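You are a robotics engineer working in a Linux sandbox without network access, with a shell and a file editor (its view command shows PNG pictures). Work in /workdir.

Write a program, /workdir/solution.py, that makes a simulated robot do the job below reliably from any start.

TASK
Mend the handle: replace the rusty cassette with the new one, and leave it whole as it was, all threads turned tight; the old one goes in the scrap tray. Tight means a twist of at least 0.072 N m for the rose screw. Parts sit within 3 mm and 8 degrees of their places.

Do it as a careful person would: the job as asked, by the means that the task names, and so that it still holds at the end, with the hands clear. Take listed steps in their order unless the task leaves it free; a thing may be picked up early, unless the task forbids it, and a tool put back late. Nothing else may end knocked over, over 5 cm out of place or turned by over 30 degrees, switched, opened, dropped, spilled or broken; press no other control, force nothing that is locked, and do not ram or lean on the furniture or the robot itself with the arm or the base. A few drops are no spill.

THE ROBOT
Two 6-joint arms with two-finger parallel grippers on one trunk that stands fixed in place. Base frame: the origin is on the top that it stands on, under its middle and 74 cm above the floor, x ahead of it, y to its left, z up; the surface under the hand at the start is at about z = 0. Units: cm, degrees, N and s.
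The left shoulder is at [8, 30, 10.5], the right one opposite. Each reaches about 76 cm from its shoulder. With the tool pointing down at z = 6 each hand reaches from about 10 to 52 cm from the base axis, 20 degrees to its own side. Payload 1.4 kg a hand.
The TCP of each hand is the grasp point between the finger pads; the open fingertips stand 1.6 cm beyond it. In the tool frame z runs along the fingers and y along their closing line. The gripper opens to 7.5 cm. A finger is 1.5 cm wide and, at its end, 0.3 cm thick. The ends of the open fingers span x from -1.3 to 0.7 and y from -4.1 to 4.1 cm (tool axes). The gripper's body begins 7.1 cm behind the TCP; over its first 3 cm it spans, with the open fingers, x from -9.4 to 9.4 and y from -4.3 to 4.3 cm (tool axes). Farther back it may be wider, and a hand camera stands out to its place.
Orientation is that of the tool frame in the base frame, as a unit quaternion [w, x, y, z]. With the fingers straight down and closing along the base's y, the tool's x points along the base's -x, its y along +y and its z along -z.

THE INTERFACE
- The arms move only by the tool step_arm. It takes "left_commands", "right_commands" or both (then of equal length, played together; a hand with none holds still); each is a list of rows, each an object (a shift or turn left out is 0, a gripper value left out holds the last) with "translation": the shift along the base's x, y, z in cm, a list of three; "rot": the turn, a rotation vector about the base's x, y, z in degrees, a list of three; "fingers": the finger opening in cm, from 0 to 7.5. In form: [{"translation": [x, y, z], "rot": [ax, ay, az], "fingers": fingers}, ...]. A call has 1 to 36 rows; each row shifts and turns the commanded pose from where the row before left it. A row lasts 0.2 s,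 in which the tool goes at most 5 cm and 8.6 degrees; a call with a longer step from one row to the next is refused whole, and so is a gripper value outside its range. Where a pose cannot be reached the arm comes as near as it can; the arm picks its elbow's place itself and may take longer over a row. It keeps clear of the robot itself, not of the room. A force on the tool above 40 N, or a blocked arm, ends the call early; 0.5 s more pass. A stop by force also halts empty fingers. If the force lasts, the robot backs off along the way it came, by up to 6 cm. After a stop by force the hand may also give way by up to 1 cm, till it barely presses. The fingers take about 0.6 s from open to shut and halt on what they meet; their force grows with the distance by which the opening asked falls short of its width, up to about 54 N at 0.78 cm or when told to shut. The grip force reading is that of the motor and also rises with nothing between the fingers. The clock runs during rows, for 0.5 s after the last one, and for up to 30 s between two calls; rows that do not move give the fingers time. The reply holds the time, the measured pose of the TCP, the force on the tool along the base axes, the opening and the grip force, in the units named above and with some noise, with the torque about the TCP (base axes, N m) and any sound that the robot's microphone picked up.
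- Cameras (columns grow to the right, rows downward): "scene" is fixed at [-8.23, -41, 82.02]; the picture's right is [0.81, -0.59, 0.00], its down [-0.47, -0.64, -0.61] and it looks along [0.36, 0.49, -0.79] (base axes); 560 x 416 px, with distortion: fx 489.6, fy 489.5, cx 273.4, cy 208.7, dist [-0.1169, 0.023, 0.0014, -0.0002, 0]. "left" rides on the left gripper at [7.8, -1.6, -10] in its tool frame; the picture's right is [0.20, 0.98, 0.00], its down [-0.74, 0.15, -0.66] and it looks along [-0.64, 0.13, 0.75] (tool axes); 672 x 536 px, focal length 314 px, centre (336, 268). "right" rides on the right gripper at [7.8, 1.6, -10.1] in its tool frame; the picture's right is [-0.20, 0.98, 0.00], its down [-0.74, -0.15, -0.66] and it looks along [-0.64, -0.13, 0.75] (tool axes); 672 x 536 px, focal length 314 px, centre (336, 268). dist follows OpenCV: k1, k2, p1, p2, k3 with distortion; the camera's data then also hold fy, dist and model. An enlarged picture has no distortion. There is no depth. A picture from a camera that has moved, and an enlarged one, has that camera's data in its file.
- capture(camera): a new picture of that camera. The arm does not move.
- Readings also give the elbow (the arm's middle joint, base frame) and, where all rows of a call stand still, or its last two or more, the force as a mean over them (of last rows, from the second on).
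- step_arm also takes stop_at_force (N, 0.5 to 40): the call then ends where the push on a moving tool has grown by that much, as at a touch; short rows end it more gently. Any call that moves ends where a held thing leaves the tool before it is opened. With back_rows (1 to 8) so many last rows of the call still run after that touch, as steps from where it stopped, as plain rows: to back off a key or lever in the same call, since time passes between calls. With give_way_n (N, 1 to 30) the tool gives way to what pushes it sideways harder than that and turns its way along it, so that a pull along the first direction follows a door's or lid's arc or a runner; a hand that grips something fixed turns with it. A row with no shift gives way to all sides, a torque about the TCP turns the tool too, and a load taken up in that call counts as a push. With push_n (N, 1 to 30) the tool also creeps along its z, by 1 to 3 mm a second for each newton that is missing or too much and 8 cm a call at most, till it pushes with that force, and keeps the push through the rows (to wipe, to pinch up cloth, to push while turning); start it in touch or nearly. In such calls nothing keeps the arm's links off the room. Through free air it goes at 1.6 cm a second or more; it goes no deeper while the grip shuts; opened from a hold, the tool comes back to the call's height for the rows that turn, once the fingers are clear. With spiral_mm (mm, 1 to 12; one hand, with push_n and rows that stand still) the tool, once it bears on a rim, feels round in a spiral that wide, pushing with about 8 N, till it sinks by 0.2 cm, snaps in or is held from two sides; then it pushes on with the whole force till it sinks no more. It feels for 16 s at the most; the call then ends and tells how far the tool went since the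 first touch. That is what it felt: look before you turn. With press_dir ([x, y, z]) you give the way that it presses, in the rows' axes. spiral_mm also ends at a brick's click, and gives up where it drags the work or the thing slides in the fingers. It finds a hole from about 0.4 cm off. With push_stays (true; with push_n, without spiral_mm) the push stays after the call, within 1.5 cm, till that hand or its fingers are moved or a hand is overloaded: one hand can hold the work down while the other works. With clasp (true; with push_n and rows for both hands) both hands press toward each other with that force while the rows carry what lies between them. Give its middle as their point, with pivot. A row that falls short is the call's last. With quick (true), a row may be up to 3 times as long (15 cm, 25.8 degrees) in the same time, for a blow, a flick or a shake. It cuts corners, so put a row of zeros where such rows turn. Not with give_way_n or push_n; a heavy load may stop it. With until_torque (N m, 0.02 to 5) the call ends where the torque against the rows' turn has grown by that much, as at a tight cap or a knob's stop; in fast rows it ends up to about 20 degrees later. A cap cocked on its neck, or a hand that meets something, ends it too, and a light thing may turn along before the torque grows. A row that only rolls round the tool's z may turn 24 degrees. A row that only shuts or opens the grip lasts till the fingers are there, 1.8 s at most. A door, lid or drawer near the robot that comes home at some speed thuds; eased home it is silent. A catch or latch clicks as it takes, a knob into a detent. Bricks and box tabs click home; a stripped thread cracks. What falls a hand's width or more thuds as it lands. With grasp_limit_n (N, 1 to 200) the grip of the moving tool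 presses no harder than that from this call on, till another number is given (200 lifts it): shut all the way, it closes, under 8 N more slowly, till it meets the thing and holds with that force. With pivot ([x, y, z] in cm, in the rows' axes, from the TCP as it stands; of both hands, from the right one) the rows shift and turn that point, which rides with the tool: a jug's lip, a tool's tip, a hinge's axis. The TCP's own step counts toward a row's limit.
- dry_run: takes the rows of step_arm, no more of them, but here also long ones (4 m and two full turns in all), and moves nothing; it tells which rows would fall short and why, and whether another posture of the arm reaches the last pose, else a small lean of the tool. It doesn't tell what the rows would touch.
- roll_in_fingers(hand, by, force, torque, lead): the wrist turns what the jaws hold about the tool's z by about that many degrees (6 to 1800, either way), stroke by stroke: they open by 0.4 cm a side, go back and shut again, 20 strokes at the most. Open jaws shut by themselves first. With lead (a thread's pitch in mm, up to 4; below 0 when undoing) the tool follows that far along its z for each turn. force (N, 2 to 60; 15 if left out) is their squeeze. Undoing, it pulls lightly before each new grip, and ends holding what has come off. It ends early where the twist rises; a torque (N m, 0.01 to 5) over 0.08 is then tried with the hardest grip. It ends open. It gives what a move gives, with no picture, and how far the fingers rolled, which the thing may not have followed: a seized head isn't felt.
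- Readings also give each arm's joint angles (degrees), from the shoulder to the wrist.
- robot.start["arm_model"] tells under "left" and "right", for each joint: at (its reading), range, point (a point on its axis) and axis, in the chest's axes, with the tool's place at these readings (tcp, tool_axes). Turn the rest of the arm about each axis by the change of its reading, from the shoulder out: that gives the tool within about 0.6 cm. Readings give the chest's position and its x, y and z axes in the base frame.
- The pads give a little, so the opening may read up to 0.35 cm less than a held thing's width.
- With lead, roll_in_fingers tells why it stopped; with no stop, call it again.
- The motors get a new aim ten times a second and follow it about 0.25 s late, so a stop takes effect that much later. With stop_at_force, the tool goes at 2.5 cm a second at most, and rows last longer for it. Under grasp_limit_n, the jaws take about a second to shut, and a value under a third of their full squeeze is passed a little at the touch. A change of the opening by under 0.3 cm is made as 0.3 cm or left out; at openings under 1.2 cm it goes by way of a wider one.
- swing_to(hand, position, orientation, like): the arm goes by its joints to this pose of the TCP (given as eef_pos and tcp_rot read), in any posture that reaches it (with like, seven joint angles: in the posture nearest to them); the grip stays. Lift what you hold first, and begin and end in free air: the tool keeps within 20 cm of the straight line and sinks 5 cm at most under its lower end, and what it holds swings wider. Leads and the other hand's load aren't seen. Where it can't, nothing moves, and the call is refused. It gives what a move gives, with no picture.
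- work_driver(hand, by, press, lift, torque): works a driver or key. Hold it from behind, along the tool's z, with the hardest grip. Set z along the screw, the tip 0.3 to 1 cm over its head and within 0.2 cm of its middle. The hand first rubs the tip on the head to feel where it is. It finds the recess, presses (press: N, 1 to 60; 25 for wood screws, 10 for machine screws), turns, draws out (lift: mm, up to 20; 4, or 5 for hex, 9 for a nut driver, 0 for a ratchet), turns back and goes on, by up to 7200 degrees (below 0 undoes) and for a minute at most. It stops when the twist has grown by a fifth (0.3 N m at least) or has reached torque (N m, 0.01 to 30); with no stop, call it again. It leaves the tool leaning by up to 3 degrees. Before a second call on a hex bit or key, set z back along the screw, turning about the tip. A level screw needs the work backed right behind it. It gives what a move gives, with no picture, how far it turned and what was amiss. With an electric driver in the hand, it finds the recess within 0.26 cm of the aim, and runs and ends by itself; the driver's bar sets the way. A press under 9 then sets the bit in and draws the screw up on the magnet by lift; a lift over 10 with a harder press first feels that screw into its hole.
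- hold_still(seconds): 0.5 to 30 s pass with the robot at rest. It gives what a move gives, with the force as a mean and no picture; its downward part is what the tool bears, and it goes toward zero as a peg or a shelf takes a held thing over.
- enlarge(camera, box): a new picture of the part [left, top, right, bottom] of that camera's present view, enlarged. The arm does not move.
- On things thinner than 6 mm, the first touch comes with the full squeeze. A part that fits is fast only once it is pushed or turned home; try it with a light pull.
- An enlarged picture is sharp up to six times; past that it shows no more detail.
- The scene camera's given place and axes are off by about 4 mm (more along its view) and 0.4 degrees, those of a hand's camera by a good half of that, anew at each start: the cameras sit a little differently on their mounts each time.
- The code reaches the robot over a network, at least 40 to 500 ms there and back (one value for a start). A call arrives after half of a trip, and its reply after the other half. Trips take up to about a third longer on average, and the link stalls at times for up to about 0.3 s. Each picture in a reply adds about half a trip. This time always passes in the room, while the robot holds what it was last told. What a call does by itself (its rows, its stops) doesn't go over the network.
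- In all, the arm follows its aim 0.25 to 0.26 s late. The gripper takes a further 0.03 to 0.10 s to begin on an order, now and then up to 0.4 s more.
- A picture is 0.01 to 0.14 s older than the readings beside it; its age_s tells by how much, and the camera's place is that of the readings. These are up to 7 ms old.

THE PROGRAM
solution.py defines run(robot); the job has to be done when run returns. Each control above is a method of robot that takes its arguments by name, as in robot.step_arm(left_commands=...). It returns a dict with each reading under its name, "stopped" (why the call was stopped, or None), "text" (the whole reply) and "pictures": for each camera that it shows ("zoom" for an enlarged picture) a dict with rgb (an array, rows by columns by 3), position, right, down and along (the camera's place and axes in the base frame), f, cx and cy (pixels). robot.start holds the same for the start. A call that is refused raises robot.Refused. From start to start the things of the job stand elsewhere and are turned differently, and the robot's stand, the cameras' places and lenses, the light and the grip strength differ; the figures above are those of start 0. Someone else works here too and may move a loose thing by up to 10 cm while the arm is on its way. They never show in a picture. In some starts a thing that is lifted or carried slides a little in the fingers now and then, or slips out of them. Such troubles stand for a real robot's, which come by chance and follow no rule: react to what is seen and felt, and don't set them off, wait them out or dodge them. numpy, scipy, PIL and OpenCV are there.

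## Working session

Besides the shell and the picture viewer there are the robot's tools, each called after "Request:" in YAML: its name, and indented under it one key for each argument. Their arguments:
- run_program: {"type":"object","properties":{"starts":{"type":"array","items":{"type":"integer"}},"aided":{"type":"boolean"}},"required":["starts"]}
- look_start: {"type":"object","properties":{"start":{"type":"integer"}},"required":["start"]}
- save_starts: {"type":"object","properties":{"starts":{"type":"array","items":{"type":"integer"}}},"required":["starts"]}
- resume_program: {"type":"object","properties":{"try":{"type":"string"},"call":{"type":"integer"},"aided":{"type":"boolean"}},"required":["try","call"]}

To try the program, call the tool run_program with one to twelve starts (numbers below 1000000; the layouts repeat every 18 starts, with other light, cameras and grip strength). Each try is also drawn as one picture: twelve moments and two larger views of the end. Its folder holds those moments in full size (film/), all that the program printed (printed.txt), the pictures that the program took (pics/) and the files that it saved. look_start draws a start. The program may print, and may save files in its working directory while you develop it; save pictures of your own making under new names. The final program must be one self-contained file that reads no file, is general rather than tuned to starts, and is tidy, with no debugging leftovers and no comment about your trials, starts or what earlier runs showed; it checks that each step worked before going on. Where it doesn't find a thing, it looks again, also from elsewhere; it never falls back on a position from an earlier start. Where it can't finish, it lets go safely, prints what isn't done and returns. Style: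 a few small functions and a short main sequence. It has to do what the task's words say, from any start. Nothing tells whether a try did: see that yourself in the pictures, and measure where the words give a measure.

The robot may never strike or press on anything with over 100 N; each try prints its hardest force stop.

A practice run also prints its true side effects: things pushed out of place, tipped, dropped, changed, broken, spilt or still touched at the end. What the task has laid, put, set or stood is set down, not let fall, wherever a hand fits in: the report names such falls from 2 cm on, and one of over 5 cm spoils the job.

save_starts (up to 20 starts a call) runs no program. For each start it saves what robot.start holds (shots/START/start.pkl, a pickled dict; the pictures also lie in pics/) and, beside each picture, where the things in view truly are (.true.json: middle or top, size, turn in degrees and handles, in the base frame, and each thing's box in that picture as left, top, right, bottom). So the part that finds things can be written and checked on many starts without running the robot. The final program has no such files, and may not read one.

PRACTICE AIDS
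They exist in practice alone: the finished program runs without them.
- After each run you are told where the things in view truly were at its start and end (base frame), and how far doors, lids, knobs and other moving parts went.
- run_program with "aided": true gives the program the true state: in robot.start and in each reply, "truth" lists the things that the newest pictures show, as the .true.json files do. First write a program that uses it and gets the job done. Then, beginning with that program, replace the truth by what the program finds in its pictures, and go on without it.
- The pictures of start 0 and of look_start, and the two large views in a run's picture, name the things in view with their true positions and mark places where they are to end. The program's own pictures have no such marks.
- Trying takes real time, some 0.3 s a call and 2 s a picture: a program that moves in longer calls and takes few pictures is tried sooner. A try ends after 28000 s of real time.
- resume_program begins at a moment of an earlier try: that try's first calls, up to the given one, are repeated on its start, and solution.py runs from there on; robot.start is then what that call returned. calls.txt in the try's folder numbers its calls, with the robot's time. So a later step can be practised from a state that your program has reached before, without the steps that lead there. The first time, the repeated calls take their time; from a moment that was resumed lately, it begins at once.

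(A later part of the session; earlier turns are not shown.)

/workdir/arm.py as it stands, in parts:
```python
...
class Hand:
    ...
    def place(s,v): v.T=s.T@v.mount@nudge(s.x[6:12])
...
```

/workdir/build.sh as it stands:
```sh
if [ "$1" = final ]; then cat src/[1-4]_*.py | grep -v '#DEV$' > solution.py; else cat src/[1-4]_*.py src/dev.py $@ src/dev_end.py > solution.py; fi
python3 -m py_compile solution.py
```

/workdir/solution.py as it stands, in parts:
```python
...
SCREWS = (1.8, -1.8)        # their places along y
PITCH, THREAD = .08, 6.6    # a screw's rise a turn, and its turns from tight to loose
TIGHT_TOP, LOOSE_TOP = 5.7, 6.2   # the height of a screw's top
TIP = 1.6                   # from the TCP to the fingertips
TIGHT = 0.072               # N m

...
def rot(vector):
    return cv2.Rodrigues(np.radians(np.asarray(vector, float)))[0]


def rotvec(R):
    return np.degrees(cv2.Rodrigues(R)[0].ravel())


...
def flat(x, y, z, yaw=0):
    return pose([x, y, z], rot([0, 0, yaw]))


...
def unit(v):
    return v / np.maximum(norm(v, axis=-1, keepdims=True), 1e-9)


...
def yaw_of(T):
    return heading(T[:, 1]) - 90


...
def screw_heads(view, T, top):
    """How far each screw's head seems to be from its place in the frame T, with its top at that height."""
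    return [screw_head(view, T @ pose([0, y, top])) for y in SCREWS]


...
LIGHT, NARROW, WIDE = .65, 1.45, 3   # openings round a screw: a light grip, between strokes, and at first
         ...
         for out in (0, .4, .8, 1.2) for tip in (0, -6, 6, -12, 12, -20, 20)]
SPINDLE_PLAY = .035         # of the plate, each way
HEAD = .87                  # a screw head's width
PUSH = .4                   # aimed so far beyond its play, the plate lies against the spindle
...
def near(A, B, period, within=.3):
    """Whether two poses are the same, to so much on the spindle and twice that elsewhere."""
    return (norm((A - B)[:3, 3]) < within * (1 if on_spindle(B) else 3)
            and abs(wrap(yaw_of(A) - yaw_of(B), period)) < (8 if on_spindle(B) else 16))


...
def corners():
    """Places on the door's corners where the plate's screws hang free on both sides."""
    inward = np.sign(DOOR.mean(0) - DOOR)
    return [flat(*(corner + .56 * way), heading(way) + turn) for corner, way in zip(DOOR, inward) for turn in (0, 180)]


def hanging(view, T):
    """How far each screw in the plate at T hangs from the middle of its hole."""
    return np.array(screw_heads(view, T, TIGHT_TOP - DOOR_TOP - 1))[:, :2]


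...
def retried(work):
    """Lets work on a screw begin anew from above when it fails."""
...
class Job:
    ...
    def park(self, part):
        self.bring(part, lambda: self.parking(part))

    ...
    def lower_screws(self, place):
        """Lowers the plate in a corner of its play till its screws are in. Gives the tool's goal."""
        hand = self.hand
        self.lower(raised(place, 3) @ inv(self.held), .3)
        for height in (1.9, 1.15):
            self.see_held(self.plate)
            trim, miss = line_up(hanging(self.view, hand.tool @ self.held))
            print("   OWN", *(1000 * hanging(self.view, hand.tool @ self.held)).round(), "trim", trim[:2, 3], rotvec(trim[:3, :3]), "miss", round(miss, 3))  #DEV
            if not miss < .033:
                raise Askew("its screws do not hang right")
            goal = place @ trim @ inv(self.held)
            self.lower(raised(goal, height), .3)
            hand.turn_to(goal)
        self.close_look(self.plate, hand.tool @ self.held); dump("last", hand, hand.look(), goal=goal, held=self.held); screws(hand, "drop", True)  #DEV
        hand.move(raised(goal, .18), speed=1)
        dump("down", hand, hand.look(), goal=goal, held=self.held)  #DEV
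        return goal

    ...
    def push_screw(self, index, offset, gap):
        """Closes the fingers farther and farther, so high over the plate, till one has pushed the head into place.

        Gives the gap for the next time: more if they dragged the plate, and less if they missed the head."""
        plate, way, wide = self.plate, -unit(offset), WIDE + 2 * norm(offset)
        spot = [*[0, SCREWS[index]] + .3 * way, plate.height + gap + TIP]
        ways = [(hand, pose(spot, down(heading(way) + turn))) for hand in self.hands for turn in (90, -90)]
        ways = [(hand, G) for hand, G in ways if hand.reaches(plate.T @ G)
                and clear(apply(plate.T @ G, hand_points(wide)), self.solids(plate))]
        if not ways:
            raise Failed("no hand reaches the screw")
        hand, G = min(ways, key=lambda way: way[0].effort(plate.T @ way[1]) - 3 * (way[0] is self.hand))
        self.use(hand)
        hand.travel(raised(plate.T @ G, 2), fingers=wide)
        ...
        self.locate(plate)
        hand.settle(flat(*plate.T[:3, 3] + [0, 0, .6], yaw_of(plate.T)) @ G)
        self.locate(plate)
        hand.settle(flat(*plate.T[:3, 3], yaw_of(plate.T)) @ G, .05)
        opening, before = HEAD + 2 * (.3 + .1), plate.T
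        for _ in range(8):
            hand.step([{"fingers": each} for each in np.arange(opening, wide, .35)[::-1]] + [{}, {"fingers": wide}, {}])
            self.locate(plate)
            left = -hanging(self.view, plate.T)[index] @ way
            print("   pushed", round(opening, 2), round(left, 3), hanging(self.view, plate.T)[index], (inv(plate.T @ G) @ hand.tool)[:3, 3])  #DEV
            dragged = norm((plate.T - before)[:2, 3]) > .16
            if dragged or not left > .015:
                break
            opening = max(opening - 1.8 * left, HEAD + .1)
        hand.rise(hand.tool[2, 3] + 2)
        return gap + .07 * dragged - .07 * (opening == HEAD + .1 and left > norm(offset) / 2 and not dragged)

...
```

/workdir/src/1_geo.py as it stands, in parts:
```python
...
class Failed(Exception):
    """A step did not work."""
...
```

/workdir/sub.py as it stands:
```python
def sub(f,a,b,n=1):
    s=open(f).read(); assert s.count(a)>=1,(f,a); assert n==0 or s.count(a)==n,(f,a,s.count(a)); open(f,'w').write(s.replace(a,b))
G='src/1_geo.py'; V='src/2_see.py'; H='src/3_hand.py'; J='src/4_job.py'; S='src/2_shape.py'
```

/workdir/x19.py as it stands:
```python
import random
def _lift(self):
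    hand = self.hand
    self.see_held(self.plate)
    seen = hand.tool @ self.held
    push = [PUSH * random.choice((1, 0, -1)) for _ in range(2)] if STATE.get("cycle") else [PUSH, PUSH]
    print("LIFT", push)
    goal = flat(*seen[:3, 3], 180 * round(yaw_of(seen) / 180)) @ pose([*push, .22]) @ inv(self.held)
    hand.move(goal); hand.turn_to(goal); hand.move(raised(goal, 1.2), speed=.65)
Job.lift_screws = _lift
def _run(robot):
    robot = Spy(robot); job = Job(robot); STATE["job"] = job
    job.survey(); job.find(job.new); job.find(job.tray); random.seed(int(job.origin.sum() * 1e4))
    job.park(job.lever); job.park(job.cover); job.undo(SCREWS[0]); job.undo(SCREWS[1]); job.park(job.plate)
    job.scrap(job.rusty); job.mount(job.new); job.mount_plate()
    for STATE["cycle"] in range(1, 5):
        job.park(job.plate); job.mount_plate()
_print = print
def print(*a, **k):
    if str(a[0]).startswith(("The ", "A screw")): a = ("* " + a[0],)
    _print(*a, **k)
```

```bash
cd /workdir && cat t68.py t70.py t67.py; diff <(sed -n '/^def line_up/,/^def retried/p' src_bak16/4_job.py) <(sed -n '/^def line_up/,/^def retried/p' src/4_job.py); sed -n '/^def line_up/,/^def retried/p' final_v1.py
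```

```text
# all landings, in the plate's frame: own offsets, corner, tilt, yaw, outcome for each screw
import glob, re, numpy as np, sys, pickle
num = lambda s: np.array([float(x) for x in re.findall(r"-?\d+\.?\d*(?:e-?\d+)?|nan", s)])
np.set_printoptions(precision=3, suppress=True, linewidth=200)
def landings(pattern=("09[3-9]", "1[0-9][0-9]")):
  rows = []
  for f in sorted(sum((glob.glob(f"runs/{p}_start*/log.txt") for p in pattern), [])):
    L = open(f).read().split("\n"); side = None
    for i, l in enumerate(L):
        if l.startswith("PLAN plate"): side = l.split()[2][0]
        if l.startswith("   to "): yaw = int(re.search(r"yaw (-?\d+)", l)[1]); pyaw = int(re.search(r"\] (-?\d+)", l)[1])
        if l.lower().startswith("   own") and any(x.lower().startswith("   own") for x in L[i - 10:i]):
            j = i + 1; turn = None
            while j < len(L) and L[j].startswith(("   turn", "   lowered", "   stop")):
                if L[j].startswith("   turn"): turn = num(L[j])
                j += 1
            if turn is None: continue
            bad = None
            for x in L[j:j + 22]:
                if "in the way" in x: bad = "WAY"; break
                if x.startswith("HEADS"):
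                    h = num(x)[1:].reshape(2, 3); bad = ~(np.linalg.norm(h, axis=1) < .12); break
            if bad is None: continue
            s = -1 if abs(pyaw) == 180 else 1
            o = num(l); first = num([x for x in L[i - 10:i] if x.lower().startswith("   own")][-1])
            if "OWN" in l: own, own1, corner, tilt, pz = o[:4] / 1000, first[:4] / 1000, np.sign(o[4:6]), o[6:8], o[8]; corner1 = np.sign(first[4:6])
            else: own, own1, corner, tilt, pz = o[:4], first[:4], np.ones(2), np.zeros(2), o[4]; corner1 = corner
            rows.append(dict(run=f.split("/")[1].replace("_start", "/"), side=side, s=s, hand=(yaw - pyaw + 180) % 360 - 180, own=own.reshape(2, 2), own1=own1.reshape(2, 2), corner=corner, corner1=corner1, tilt=tilt, yaw=pz,
                             left=turn[10:13] * [s, s, 1], pos=s * (turn[1:3] + turn[4:6]), way=isinstance(bad, str), bad=np.array([True, True]) if isinstance(bad, str) else bad[::s], new="OWN" in l, line=i))
  return rows
if __name__ == "__main__":
    from scipy.optimize import minimize
    R = landings()
    def errs(p, r):
        a, b, c, bx, by, d = p[:6]
        own = (r["own"] + r["own1"]) / 2
        t = r["tilt"] - r["left"][:2]
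        return a * own + b * r["corner"] + c * np.array([-t[1], t[0]]) + [bx, by] + d * np.radians(r["yaw"] - r["left"][2]) * np.array([[-1.8, 0], [1.8, 0]])
    def nll(p):
        out = 0
        for r in R:
            q = 1 / (1 + np.exp(-(np.linalg.norm(errs(p, r), axis=1) - p[6]) / abs(p[7]))) * .98 + .003
            ok = np.prod(1 - q)
            out -= np.log(1 - ok) if r["way"] or r["bad"].all() else np.log(np.prod(np.where(r["bad"], q, 1 - q)))
        return out
    p0 = np.array([1, .035, .0367, 0, 0, 1, .055, .01])
    print(len(R), "model as assumed", round(minimize(lambda x: nll(np.r_[p0[:6], x]), p0[6:], method="Nelder-Mead").fun, 1))
    for free in ([1], [2], [1, 2], [1, 2, 3, 4], [1, 2, 3, 4, 5]):
        def full(x): p = p0.copy(); p[free + [6, 7]] = x; return p
        f = minimize(lambda x: nll(full(x)), p0[free + [6, 7]] + .002, method="Nelder-Mead", options=dict(maxiter=1500, xatol=1e-3, fatol=.02)); print(free, round(f.fun, 1), full(f.x))
from t69 import *
for free in ("", "kv", "kv b", "kv b w", "kv b d", "kv b lx", "kv b wx wy", "kv b bx by", "kv b c", "kv b shrink", "kv b sy"): p = fit(free, w=0)
fit("kv b", w=0, n=8)
p = fit("kv b", w=0); e = np.linalg.norm(errs(p), axis=-1).max(1)
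for lo, hi in zip([0, .02, .03, .04, .05, .06, .07], [.02, .03, .04, .05, .06, .07, 1]): print(lo, ((e >= lo) & (e < hi)).sum(), bad.any(1)[(e >= lo) & (e < hi)].sum(), end=" | ")
print(); print("own2-own1", (own2 - own1).std((0, 1)), "along view", np.mean(((own2 - own1) * view[:, None]).sum(-1)), "along corner", np.mean((own2 - own1) * A("corner1")[:, None], (0, 1)))
for r, x in zip(R, errs(p)):
    if r["bad"].any() and np.linalg.norm(x, axis=1).max() < .056: print(r["run"], r["side"], r["hand"], r["own1"].ravel(), r["own"].ravel(), r["corner1"], r["corner"], x.ravel(), r["bad"], r["pos"])
# landings with the new line-up
import glob, re, numpy as np, sys
num = lambda s: np.array([float(x) for x in re.findall(r"-?\d+\.?\d*(?:e-?\d+)?|nan", s)])
np.set_printoptions(precision=2, suppress=True, linewidth=200)
rows = []; rej = 0; pushes = 0; mounts = 0
for f in sorted(sum((glob.glob(f"runs/{r}_start*/log.txt") for r in sys.argv[1:]), [])):
    L = open(f).read().split("\n"); side = None
    for i, l in enumerate(L):
        rej += "do not hang right." in l; pushes += l.startswith("   HANG") and not num(l)[-1] < .025; mounts += "mount_plate" in l
        if l.startswith("PLAN plate"): side = l.split()[2][0]
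        if l.startswith("   OWN") and any(x.startswith("   OWN") for x in L[i - 10:i]):
            j = i + 1; turn = None
            while j < len(L) and L[j].startswith(("   turn", "   lowered", "   stop")):
                if L[j].startswith("   turn"): turn = num(L[j])
                j += 1
            if turn is None: continue
            out = "?"
            for x in L[j:j + 22]:
                if "in the way" in x: out = "WAY"; break
                if x.startswith("HEADS"):
                    h = num(x)[1:].reshape(2, 3); out = "ok" if np.all(np.linalg.norm(h, axis=1) < .12) else "MISS" + "".join(str(k) for k in range(2) if not np.linalg.norm(h[k]) < .12); break
            o = num(l); rows.append((f.split("/")[1].replace("_start", "/"), side, o[:4], o[4:6], o[6:9], o[9], turn[1:3] + turn[4:6], turn[10:13], out))
print(len(rows), "landings", sum(r[-1] == "ok" for r in rows), "ok; mounts", mounts, "rejected in hand", rej, "pushes", pushes)
print("flipped", [(sum(r[3][k] < 0 for r in rows)) for k in range(2)], "tilt", np.percentile([np.linalg.norm(r[4][:2]) for r in rows], [25, 50, 75, 100]), "miss", 1000 * np.percentile([r[5] for r in rows], [25, 50, 75, 100]))
for r in rows:
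    if r[-1] != "ok": print(*r)
0a1,11
> def line_up(offsets):
>     """The push, tilt and turn of the plate that bring its screws over their threads, and how far they still miss."""
>     (x, y), mean = offsets[0] - offsets[1], offsets.mean(0)
>     yaw, corner = np.clip(np.degrees(x / np.ptp(SCREWS)), -3, 3), np.where(mean > 0, -1, 1)
>     tips = mean + corner * SPINDLE_PLAY * (1 - abs(yaw) / 6)
>     swing = np.clip(tips, -.022, .022)
>     miss = abs(tips - swing) + np.abs([x - np.radians(yaw) * np.ptp(SCREWS), y]) / 2
>     return nudge(np.r_[PUSH * corner, 0, np.degrees(swing[::-1] / 2.1) * [-1, 1], yaw]), norm(miss)
> 
> 
> def retried(work):
```

```bash
cd /workdir && cat t69.py; grep -n "def hanging" -A22 src_bak16/4_job.py | head -60; grep -n "def lower_screws" -A20 src_bak16/4_job.py; grep -n "def centre_screws" -A20 src_bak16/4_job.py; export OMP_NUM_THREADS=1; timeout 500 python3 t70.py 2>&1 | cut -c1-220
```

```text
from t68 import *
from scipy.optimize import minimize
R = landings(); A = lambda k: np.array([r[k] for r in R])
own2, own1, corner, tilt, left, yaw, way, bad, hand, s = map(A, ("own", "own1", "corner", "tilt", "left", "yaw", "way", "bad", "hand", "s"))
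side = np.where(A("side") == "l", 1, -1); h = np.radians(hand); view = np.c_[np.cos(h), np.sin(h)]; perp = np.c_[-np.sin(h), np.cos(h)]
both = way | bad.all(1)
D = dict(w=.5, b=.035, c=-.007, bx=0, by=0, d=1, kv=0, kp=0, ks=0, lx=1, shrink=1, n=2, r=.06, s=.01, sy=0, wx=0, wy=0)
def errs(p):
    own = p["w"] * own1 + (1 - p["w"]) * own2; t = tilt - p["lx"] * left[:, :2]
    z = yaw - p["lx"] * left[:, 2]
    common = ((p["b"] - p["shrink"] * .035 * abs(z[:, None]) / 6) * corner + p["c"] * np.c_[-t[:, 1], t[:, 0]] + [p["bx"], p["by"]] + p["kv"] * view + p["kp"] * perp + p["ks"] * perp * side[:, None] + s[:, None] * [p["wx"], p["wy"]])
    return own + common[:, None] + p["d"] * np.radians(z)[:, None, None] * np.array([[-1.8, 0], [1.8, 0]]) + p["sy"] * np.array([[0, 1], [0, -1]])
def nll(p):
    q = 1 / (1 + np.exp(-((abs(errs(p)) ** p["n"]).sum(-1) ** (1 / p["n"]) - p["r"]) / abs(p["s"]))) * .98 + .003
    return -np.where(both, np.log(1 - np.prod(1 - q, 1)), np.log(np.prod(np.where(bad, q, 1 - q), 1))).sum()
def fit(free, **fixed):
    keys = free.split() + ["r", "s"]; P = D | fixed; x0 = np.array([P[k] for k in keys], float)
    sc = np.array([.3 if k in ("w", "d", "lx", "shrink", "n") else .01 for k in keys])
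    f = minimize(lambda x: nll(P | dict(zip(keys, x0 + x * sc))), 0 * x0, method="Powell")
    p = P | dict(zip(keys, x0 + f.x * sc)); print(round(f.fun, 1), fixed, {k: round(float(p[k]), 3) for k in keys}); return p
if __name__ == "__main__":
    print(len(R), bad.any(1).sum(), "hands", np.unique(hand, return_counts=True))
    for free in ("", "c", "b", "w", "d", "lx", "bx by", "wx wy", "kv", "kp", "ks", "sy", "kv ks", "kv kp b c"): fit(free)
    fit("", n=8); fit("kv", n=8)
80:def hanging(view, T):
81-    """How far each screw in the plate at T hangs from where it is lifted out of its thread."""
82-    return np.array(screw_heads(view, T, TIGHT_TOP - DOOR_TOP - 1))[:, :2] + SPINDLE_PLAY
83-
84-
85-def fit_of(offsets):
86-    """The plate's yaw that brings its screws over their threads, and what is left, in shares of what they bear."""
87-    x, y = offsets[0] - offsets[1]
88-    yaw = np.degrees(x / np.ptp(SCREWS))
89-    return yaw, np.max(abs(np.r_[offsets.mean(0) - SPINDLE_PLAY * abs(yaw) / 6, y, yaw]) / [.045, .045, .045, 4])
90-
91-
92-def retried(work):
93-    """Lets work on a screw begin anew from above when it fails."""
94-    def tries(job, *args):
95-        for _ in range(3):
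96-            try:
97-                return work(job, *args)
98-            except Failed as trouble:
99-                print(f"A screw: {trouble}.")
100-                job.hand.grip(max(job.hand.width, NARROW))
101-                job.hand.rise(11)
102-        raise Failed("a screw could not be turned")
481:    def lower_screws(self, place):
482-        """Lowers the plate in the same corner till its screws are in. Gives the tool's goal."""
483-        hand = self.hand
484-        self.lower(raised(place, 3) @ inv(self.held), .3)
485-        for height in (1.9, 1.15):
486-            self.see_held(self.plate)
487-            yaw, amiss = fit_of(hanging(self.view, hand.tool @ self.held))
488-            print("   own", *hanging(self.view, hand.tool @ self.held) - SPINDLE_PLAY, "yaw", round(yaw, 1), "amiss", round(amiss, 2))  #DEV
489-            if not amiss < 1.25:
490-                raise Askew("its screws do not hang right")
491-            goal = place @ flat(PUSH, PUSH, 0, yaw) @ inv(self.held)
492-            self.lower(raised(goal, height), .3)
493-            hand.turn_to(goal)
494-        self.close_look(self.plate, hand.tool @ self.held); dump("last", hand, hand.look(), goal=goal, held=self.held); screws(hand, "drop", True)  #DEV
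495-        hand.move(raised(goal, .18), speed=1)
496-        dump("down", hand, hand.look(), goal=goal, held=self.held)  #DEV
497-        return goal
498-
499-    def tray_shift(self):
500-        """How far the tray under the hand is from where it was taken to be."""
501-        expected = self.tray.T
528:    def centre_screws(self):
529-        """Sees to it that the screws hang rightly in the parked plate."""
530-        gap = .3
531-        for attempt in range(12):
532-            self.find(self.plate)
533-            offsets = hanging(self.view, self.plate.T)
534-            print("   hang", *offsets, np.round(fit_of(offsets), 2))  #DEV
535-            if fit_of(offsets)[1] < 1:
536-                return
537-            if not any(near(self.plate.T, corner, 180, .13) for corner in corners()):
538-                self.park(self.plate)
539-            else:   # a head that is not seen leans far over, in an unknown way
540-                offsets = np.where(np.isnan(offsets), rot([0, 0, 90 * attempt])[0, :2], offsets)
541-                worse = norm(offsets * [1, 2], axis=1).argmax()
542-                with suppress(Failed):
543-                    gap = self.push_screw(worse, offsets[worse], gap)
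544-        raise Failed("the screws do not hang rightly in the plate")
545-
546-    def push_screw(self, index, offset, gap):
547-        """Closes the fingers farther and farther, so high over the plate, till one has pushed the head into place.
548-
/workdir/t69.py:14: RuntimeWarning: overflow encountered in exp
  q = 1 / (1 + np.exp(-((abs(errs(p)) ** p["n"]).sum(-1) ** (1 / p["n"]) - p["r"]) / abs(p["s"]))) * .98 + .003
66.2 {'w': 0} {'r': 0.06, 's': 0.009}
59.2 {'w': 0} {'kv': -0.012, 'r': 0.058, 's': 0.007}
55.5 {'w': 0} {'kv': -0.012, 'b': 0.04, 'r': 0.06, 's': 0.007}
55.5 {'w': 0} {'kv': -0.012, 'b': 0.04, 'w': -0.001, 'r': 0.06, 's': 0.007}
54.2 {'w': 0} {'kv': -0.012, 'b': 0.041, 'd': 0.855, 'r': 0.06, 's': 0.007}
54.3 {'w': 0} {'kv': -0.011, 'b': 0.041, 'lx': 1.828, 'r': 0.061, 's': 0.007}
54.9 {'w': 0} {'kv': -0.006, 'b': 0.04, 'wx': -0.007, 'wy': -0.001, 'r': 0.059, 's': 0.007}
55.3 {'w': 0} {'kv': -0.012, 'b': 0.041, 'bx': -0.002, 'by': -0.001, 'r': 0.06, 's': 0.007}
55.2 {'w': 0} {'kv': -0.012, 'b': 0.04, 'c': -0.011, 'r': 0.061, 's': 0.007}
55.0 {'w': 0} {'kv': -0.013, 'b': 0.038, 'shrink': 0.443, 'r': 0.059, 's': 0.007}
54.7 {'w': 0} {'kv': -0.013, 'b': 0.041, 'sy': -0.004, 'r': 0.061, 's': 0.007}
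61.2 {'w': 0, 'n': 8} {'kv': -0.013, 'b': 0.042, 'r': 0.058, 's': 0.008}
55.5 {'w': 0} {'kv': -0.012, 'b': 0.04, 'r': 0.06, 's': 0.007}
0 20 0 | 0.02 40 0 | 0.03 39 2 | 0.04 35 4 | 0.05 24 11 | 0.06 9 7 | 0.07 3 3 | 
own2-own1 [0.009 0.008] along view -0.0012174243043433838 along corner [0.005 0.006]
093/255 r 45 [ 0.08 -0.04 -0.02 -0.03] [ 0.08 -0.04 -0.02 -0.03] [1. 1.] [1. 1.] [ 0.051 -0.017  0.052 -0.007] [ True False] [-0.34 -0.35]
093/255 r 45 [-0.03 -0.01 -0.08  0.02] [-0.03  0.   -0.08  0.02] [1. 1.] [1. 1.] [-0.037  0.026 -0.022  0.046] [False  True] [-0.39 -0.39]
093/256 l -30 [ 0.   -0.09 -0.02 -0.06] [ 0.02 -0.07 -0.02 -0.04] [1. 1.] [1. 1.] [ 0.029 -0.028  0.022  0.002] [ True False] [-0.36 -0.36]
121/336 r 0 [-0.02 -0.01 -0.03 -0.02] [-0.02  0.   -0.03 -0.02] [1. 1.] [1. 1.] [ 0.005  0.041 -0.001  0.021] [ True  True] [-0.3  -0.37]
121/339 l 15 [-0.03 -0.09 -0.02 -0.08] [-0.02 -0.09 -0.02 -0.08] [1. 1.] [1. 1.] [ 0.011 -0.053  0.004 -0.043] [ True  True] [-0.31 -0.38]
122/1 l -165 [0.017 0.058 0.    0.067] [ 0.017  0.05  -0.008  0.067] [-1. -1.] [-1. -1.] [-0.018  0.018 -0.035  0.035] [False  True] [0.33 0.33]
122/1 l 15 [0.033 0.    0.05  0.   ] [ 0.033 -0.008  0.025 -0.008] [-1. -1.] [-1.  1.] [-0.023  0.031 -0.02   0.031] [ True False] [ 0.39 -0.38]
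122/10 r -15 [-0.033 -0.067 -0.017 -0.075] [-0.041 -0.067 -0.025 -0.067] [1. 1.] [1. 1.] [-0.003 -0.031 -0.012 -0.031] [False  True] [-0.35 -0.33]
122/12 r 30 [ 0.033 -0.042  0.017  0.   ] [ 0.025 -0.05   0.008  0.   ] [-1.  1.] [-1.  1.] [-0.037 -0.016 -0.034  0.034] [False  True] [ 0.38 -0.38]
122/16 l -150 [ 0.008  0.    -0.033 -0.025] [ 0.008  0.    -0.033 -0.025] [1. 1.] [1. 1.] [0.028 0.045 0.043 0.02 ] [False  True] [-0.38 -0.36]
122/5 r 0 [ 0.017 -0.05   0.05  -0.033] [-0.008 -0.033  0.033 -0.017] [-1.  1.] [-1.  1.] [-0.053  0.006 -0.032  0.022] [ True  True] [ 0.37 -0.42]
```

```bash
cd /workdir && export OMP_NUM_THREADS=1; cat > t71.py <<'E'
from t69 import *
def best(o, corners=((1, 1), (1, -1), (-1, 1), (-1, -1))):
    out = []
    for c in corners:
        for z in np.arange(-3, 3.1, .25):
            e = o + .04 * (1 - abs(z) / 7) * np.array(c) + np.radians(z) * np.array([[-1.8, 0], [1.8, 0]])
            out.append((np.linalg.norm(e, axis=1).max(), c, z))
    return min(out)
seen = set(); F = []
for r, v in zip(R, view):
    if r["run"] in seen: continue
    seen.add(r["run"]); o = r["own"] - .012 * v
    F.append((best(o)[0], best(o, ((1, 1),))[0], r["bad"].any(), o, r["run"]))
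e = np.array([f[0] for f in F]); e1 = np.array([f[1] for f in F]); b = np.array([f[2] for f in F]); O = np.array([f[3] for f in F])
print(len(F), "first landings; mean own", O.mean((0, 1)), O.std((0, 1)))
for t in (.02, .025, .03, .035, .04, .045, .05): print(t, (e > t).sum(), (e1 > t).sum(), b[e1 > t].sum(), b[e1 <= t].sum())
for f in F:
    if f[0] > .033: print(f[4], round(f[0], 3), f[3].ravel(), f[2])
E
python3 t71.py 2>&1 | cut -c1-200
```

```text
89 first landings; mean own [-0.029 -0.031] [0.031 0.026]
0.02 74 75 11 0
0.025 56 57 11 0
0.03 46 48 11 0
0.035 33 41 11 0
0.04 17 28 9 2
0.045 6 18 9 2
0.05 5 17 9 2
093/250 0.039 [-0.03   0.006 -0.07  -0.004] False
093/251 0.037 [-0.04  -0.036 -0.09  -0.016] False
093/256 0.035 [ 0.01  -0.064 -0.03  -0.034] True
093/258 0.051 [-0.052  0.01  -0.082 -0.02 ] False
094/262 0.041 [-0.008 -0.073 -0.008 -0.033] False
094/263 0.05 [-0.058 -0.017  0.042  0.023] False
094/265 0.04 [-0.028 -0.078 -0.028 -0.058] False
094/267 0.037 [-0.012 -0.073 -0.032 -0.043] False
094/268 0.034 [-0.03  -0.004 -0.05  -0.014] False
094/269 0.037 [-0.03  -0.076 -0.01  -0.056] False
098/276 0.033 [-0.032 -0.07  -0.072 -0.06 ] False
098/278 0.033 [-0.008  0.003 -0.028  0.023] True
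098/279 0.044 [-0.062 -0.078 -0.062 -0.078] False
098/280 0.038 [-0.032 -0.077 -0.022 -0.067] False
098/282 0.04 [-0.11  -0.046 -0.02  -0.056] False
099/290 0.041 [-0.078 -0.018 -0.038  0.002] False
112/310 0.035 [ 0.01  -0.004  0.02  -0.044] False
112/311 0.036 [-0.002 -0.07  -0.032 -0.04 ] False
112/314 0.042 [-0.008  0.003 -0.008  0.023] True
112/315 0.034 [-0.032 -0.048 -0.002 -0.068] False
112/316 0.052 [-0.018 -0.023 -0.058  0.017] False
112/317 0.04 [ 0.01  -0.034 -0.02  -0.014] False
112/320 0.042 [-0.06  -0.064  0.05  -0.064] False
114/325 0.035 [-0.028 -0.007 -0.028 -0.007] False
114/327 0.039 [-0.048  0.002 -0.058 -0.028] False
114/329 0.057 [-0.132 -0.05  -0.032 -0.02 ] False
114/332 0.034 [-0.008  0.013 -0.018  0.023] True
114/333 0.041 [-0.07  -0.054 -0.06  -0.004] False
118/7 0.035 [-0.02  -0.056  0.03  -0.036] False
118/8 0.033 [ 0.042  0.013 -0.008  0.003] True
121/336 0.039 [-0.032  0.    -0.042 -0.02 ] True
121/338 0.046 [ 0.022  0.048 -0.028 -0.002] True
121/339 0.058 [-0.002 -0.093 -0.032 -0.073] True
121/340 0.043 [-0.04   0.006 -0.04  -0.004] False
121/342 0.04 [-0.028 -0.078 -0.038 -0.038] False
121/343 0.039 [-0.008 -0.017 -0.008 -0.017] False
122/1 0.041 [-0.03   0.003 -0.038 -0.055] False
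122/15 0.041 [-0.012  0.006 -0.029 -0.02 ] False
122/16 0.034 [-0.015 -0.011 -0.057 -0.002] False
122/5 0.034 [-0.004  0.    -0.037  0.025] False
122/8 0.043 [-0.013  0.02  -0.021 -0.005] False
```

```bash
cd /workdir && for r in 111 112 114 121 122; do echo "run $r: pushes $(cat runs/${r}_start*/log.txt 2>/dev/null | grep -c '^   pushed')"; done; grep -h -E "^   (HANG|pushed|OWN)|^PLAN plate|^\* |^HEADS" runs/122_start{0,3}/log.txt | cut -c1-130 | head -90
```

```text
run 111: pushes 0
run 112: pushes 9
run 114: pushes 21
run 121: pushes 57
run 122: pushes 176
PLAN plate right yaw 45 lean 0 567.5 call 254
   HANG [-17. -50.] [-8. 25.] 0.037
   pushed 1.67 0.069 [-0.19 -0.01] [ 0.26 -0.08  0.01]
   pushed 1.55 -0.002 [-0.12  0.04] [ 0.17 -0.07 -0.01]
   HANG [ 8. 58.] [33. -9.] 0.034
   pushed 1.67 0.06 [0.02 0.06] [-0.03  0.02 -0.08]
   pushed 1.56 0.053 [0.03 0.05] [-0.03  0.02 -0.08]
   pushed 1.47 0.052 [0.02 0.05] [-0.04  0.01 -0.09]
   pushed 1.37 -0.024 [ 0.01 -0.03] [-0.04  0.01 -0.09]
   HANG [  8. -17.] [  8. -33.] 0.009
PLAN plate right yaw 0 lean 0 785.2 call 386
   OWN [  8. -25.] [ -8. -41.] trim [-0.4  0.4] [-0.01 -0.6   0.25] miss 0.014
   OWN [ 0. -8.] [-25. -25.] trim [0.4 0.4] [-0.44  0.55  0.4 ] miss 0.009
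HEADS 6.2 [array([ 0.03, -0.02,  0.  ]), array([ 0.03, -0.02,  0.  ])]
PLAN plate right yaw 45 lean 0 866.7 call 442
   HANG [ 8. 33.] [-59.  33.] 0.0
PLAN plate right yaw 0 lean 0 918.3 call 479
   OWN [16. 33.] [-50.  33.] trim [ 0.4 -0.4] [-0.11  0.32  1.05] miss 0.0
   OWN [17. 25.] [-33.  17.] trim [ 0.4 -0.4] [0.26 0.6  0.8 ] miss 0.004
HEADS 6.2 [array([ 0.03, -0.02,  0.  ]), array([ 0.03, -0.02,  0.  ])]
PLAN plate right yaw 45 lean 0 981.8 call 526
   HANG [-17.  33.] [-58.  42.] 0.004
PLAN plate right yaw 0 lean 0 1032.9 call 562
   OWN [-33.  42.] [-50.  58.] trim [ 0.4 -0.4] [-0.45 -0.22  0.27] miss 0.008
   OWN [-25.  33.] [-42.  42.] trim [ 0.4 -0.4] [-0.11 -0.    0.27] miss 0.004
HEADS 6.2 [array([ 0.03, -0.03,  0.  ]), array([ 0.03, -0.03,  0.  ])]
PLAN plate right yaw 45 lean 0 1094.0 call 606
   HANG [33. 17.] [-92.  41.] 0.012
PLAN plate right yaw 0 lean 0 1146.2 call 643
   OWN [25. 42.] [-100.   58.] trim [ 0.4 -0.4] [-0.6  -0.38  1.99] miss 0.013
   OWN [25. 25.] [-92.  33.] trim [ 0.4 -0.4] [-0.13 -0.26  1.86] miss 0.004
HEADS 6.2 [array([ 0.02, -0.02,  0.  ]), array([ 0.02, -0.02,  0.  ])]
PLAN plate right yaw 45 lean 0 1207.7 call 687
   HANG [-8. 17.] [-67.  41.] 0.012
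PLAN plate right yaw 0 lean 0 1255.6 call 720
   OWN [-17.  50.] [-75.  50.] trim [ 0.4 -0.4] [-0.56 -0.45  0.92] miss 0.0
   OWN [-8. 34.] [-58.  42.] trim [ 0.4 -0.4] [-0.21 -0.07  0.8 ] miss 0.004
HEADS 6.2 [array([ 0.03, -0.02,  0.  ]), array([ 0.03, -0.01,  0.  ])]grep: runs/122_start3/log.txt: No such file or directory
```

```bash
cd /workdir && cp -r src src_bak17 && cat > e1.py <<'E'
from sub import *
s = open(J).read()
a = s.index("def hanging(view, T):"); b = s.index("def retried(work):")
s = s[:a] + '''def hanging(view, T):
    """How far each screw in the plate at T hangs from the middle of its hole."""
    return np.array(screw_heads(view, T, HANGING_TOP))[:, :2]


def line_up(offsets):
    """The push and turn of the plate that bring its screws over their threads, and how far each still misses."""
    yaw = np.clip(np.degrees((offsets[0, 0] - offsets[1, 0]) / np.ptp(SCREWS)), -3, 3)
    corner = np.where(offsets.mean(0) > 0, -1, 1)
    misses = offsets + corner * SPINDLE_PLAY * (1 - abs(yaw) / 6) - np.outer(SCREWS, [np.radians(yaw), 0])
    return flat(*PUSH * corner, 0, yaw), misses


''' + s[b:]
open(J, "w").write(s)
sub(J, "SPINDLE_PLAY = .035         # of the plate, each way\n", "SPINDLE_PLAY = .04          # of the plate, each way\nMOUTH = .046                # a screw that is no farther off enters its thread\n")
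sub(G, "TIGHT_TOP, LOOSE_TOP = 5.7, 6.2   # the height of a screw's top\n", "TIGHT_TOP, LOOSE_TOP = 5.7, 6.2   # the height of a screw's top\nHANGING_TOP = 1.215         # and that over the underside of the plate in which it hangs\n")
sub(J, '''            trim, miss = line_up(hanging(self.view, hand.tool @ self.held))
''', '''            trim, misses = line_up(hanging(self.view, hand.tool @ self.held))
''')
sub(J, '''rotvec(trim[:3, :3]), "miss", round(miss, 3))  #DEV
            if not miss < .033:''', '''rotvec(trim[:3, :3]), "miss", round(norm(misses, axis=1).max(), 3))  #DEV
            if not norm(misses, axis=1).max() < MOUTH:''')
sub(J, '''            offsets = hanging(self.view, self.plate.T)
            print("   HANG", *(1000 * offsets).round(), round(line_up(offsets)[1], 3))  #DEV
            if line_up(offsets)[1] < .025:
                return
            if not any(near(self.plate.T, corner, 180, .13) for corner in corners()):
                self.park(self.plate)
            else:   # a head that is not seen leans far over, in an unknown way
                offsets = np.where(np.isnan(offsets), rot([0, 0, 90 * attempt])[0, :2], offsets)
                worse = norm(offsets * [1, 2], axis=1).argmax()
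                with suppress(Failed):
                    gap = self.push_screw(worse, offsets[worse], gap)
''', '''            offsets = hanging(self.view, self.plate.T)
            offsets = np.where(np.isnan(offsets), rot([0, 0, 90 * attempt])[0, :2], offsets)   # unseen, it leans far over
            misses = line_up(offsets)[1]
            worse = norm(misses, axis=1).argmax()
            print("   HANG", *(1000 * offsets).round(), round(norm(misses[worse]), 3))  #DEV
            if norm(misses[worse]) < MOUTH * (.7 + .03 * attempt):
                return
            if any(near(self.plate.T, corner, 180, .13) for corner in corners()):
                with suppress(Failed):
                    gap = self.push_screw(worse, offsets[worse] - misses[worse], misses[worse], gap)
            else:
                self.park(self.plate)
''')
sub(J, '''    def push_screw(self, index, offset, gap):
        """Closes the fingers farther and farther, so high over the plate, till one has pushed the head into place.
''', '''    def push_screw(self, index, target, miss, gap):
        """Closes the fingers farther and farther, so high over the plate, till one has pushed the head to the target.
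''')
sub(J, '''        plate, way, wide = self.plate, -unit(offset), WIDE + 2 * norm(offset)
        spot = [*[0, SCREWS[index]] + .3 * way, plate.height + gap + TIP]''', '''        plate, way, wide = self.plate, -unit(miss), WIDE + 2 * norm(miss)
        spot = [*[0, SCREWS[index]] + target + .3 * way, plate.height + gap + TIP]''')
sub(J, "left = -hanging(self.view, plate.T)[index] @ way", "left = (target - hanging(self.view, plate.T)[index]) @ way")
sub(J, "left > norm(offset) / 2 and", "left > norm(miss) / 2 and")
E
python3 e1.py && sh build.sh && echo ok; python3 - <<'E'
import numpy as np
exec(open('/workdir/solution.py').read().split("def retried")[0])
for o in ([[-.03,-.03],[-.04,-.02]], [[1,0],[-.04,-.03]], [[0,1],[-.04,-.03]], [[.2,.0],[-.04,-.03]], [[-.3,.1],[-.04,-.03]], [[np.nan]*2,[0,0]]):
    o=np.array(o); t,m=line_up(o); print(o.tolist(), t[:2,3], round(float(yaw_of(t)),1), m.round(3).tolist(), (o-m).round(3).tolist())
E
```

```text
ok
[[-0.03, -0.03], [-0.04, -0.02]] [0.4 0.4] 0.2 [[0.004, 0.009], [0.004, 0.019]] [[-0.034, -0.039], [-0.044, -0.039]]
[[1.0, 0.0], [-0.04, -0.03]] [-0.4  0.4] 3.0 [[0.886, 0.02], [0.034, -0.01]] [[0.114, -0.02], [-0.074, -0.02]]
[[0.0, 1.0], [-0.04, -0.03]] [ 0.4 -0.4] 0.6 [[0.016, 0.964], [0.016, -0.066]] [[-0.016, 0.036], [-0.056, 0.036]]
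[[0.2, 0.0], [-0.04, -0.03]] [-0.4  0.4] 3.0 [[0.086, 0.02], [0.034, -0.01]] [[0.114, -0.02], [-0.074, -0.02]]
[[-0.3, 0.1], [-0.04, -0.03]] [ 0.4 -0.4] -3.0 [[-0.186, 0.08], [-0.114, -0.05]] [[-0.114, 0.02], [0.074, 0.02]]
[[nan, nan], [0.0, 0.0]] [0.4 0.4] nan [[nan, nan], [nan, nan]] [[nan, nan], [nan, nan]]
```

```bash
cd /workdir && cat > e2.py <<'E'
from sub import *
sub(J, '''    return flat(*PUSH * corner, 0, yaw), misses
''', '''    return flat(*PUSH * corner, 0, yaw), norm(misses, axis=1).max()
''')
sub(J, "and how far each still misses.", "and how far they still miss.")
sub(J, "trim, misses = line_up(", "trim, miss = line_up(")
sub(J, '''"miss", round(norm(misses, axis=1).max(), 3))  #DEV
            if not norm(misses, axis=1).max() < MOUTH:''', '''"miss", round(miss, 3))  #DEV
            if not miss < MOUTH:''')
s = open(J).read()
a = s.index("            offsets = np.where(np.isnan(offsets)"); b = s.index('        raise Failed("the screws do not hang rightly in the plate")')
s = s[:a] + '''            print("   HANG", *(1000 * offsets).round(), round(line_up(offsets)[1], 3))  #DEV
            if line_up(offsets)[1] < MOUTH * (.7 + .03 * attempt):
                return
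            if not any(near(self.plate.T, corner, 180, .13) for corner in corners()):
                self.park(self.plate)
            else:   # a head that is not seen leans far over, in an unknown way
                offsets = np.where(np.isnan(offsets), rot([0, 0, 90 * attempt])[0, :2], offsets)
                better = norm(abs(offsets) - SPINDLE_PLAY, axis=1).argmin()
                target = np.copysign(SPINDLE_PLAY, offsets[better])
                with suppress(Failed):
                    gap = self.push_screw(1 - better, target, offsets[1 - better] - target, gap)
''' + s[b:]
open(J, "w").write(s)
E
python3 e2.py && sed -e 's/random.choice((1, 0, -1))/random.choice((1, 1, 1, 0, -1))/' x19.py > x20.py && sed -i 's/not num(l)\[-1\] < .025/not num(l)[-1] < .0322/' t67.py && sh build.sh x20.py
```

```text
(no output)
```

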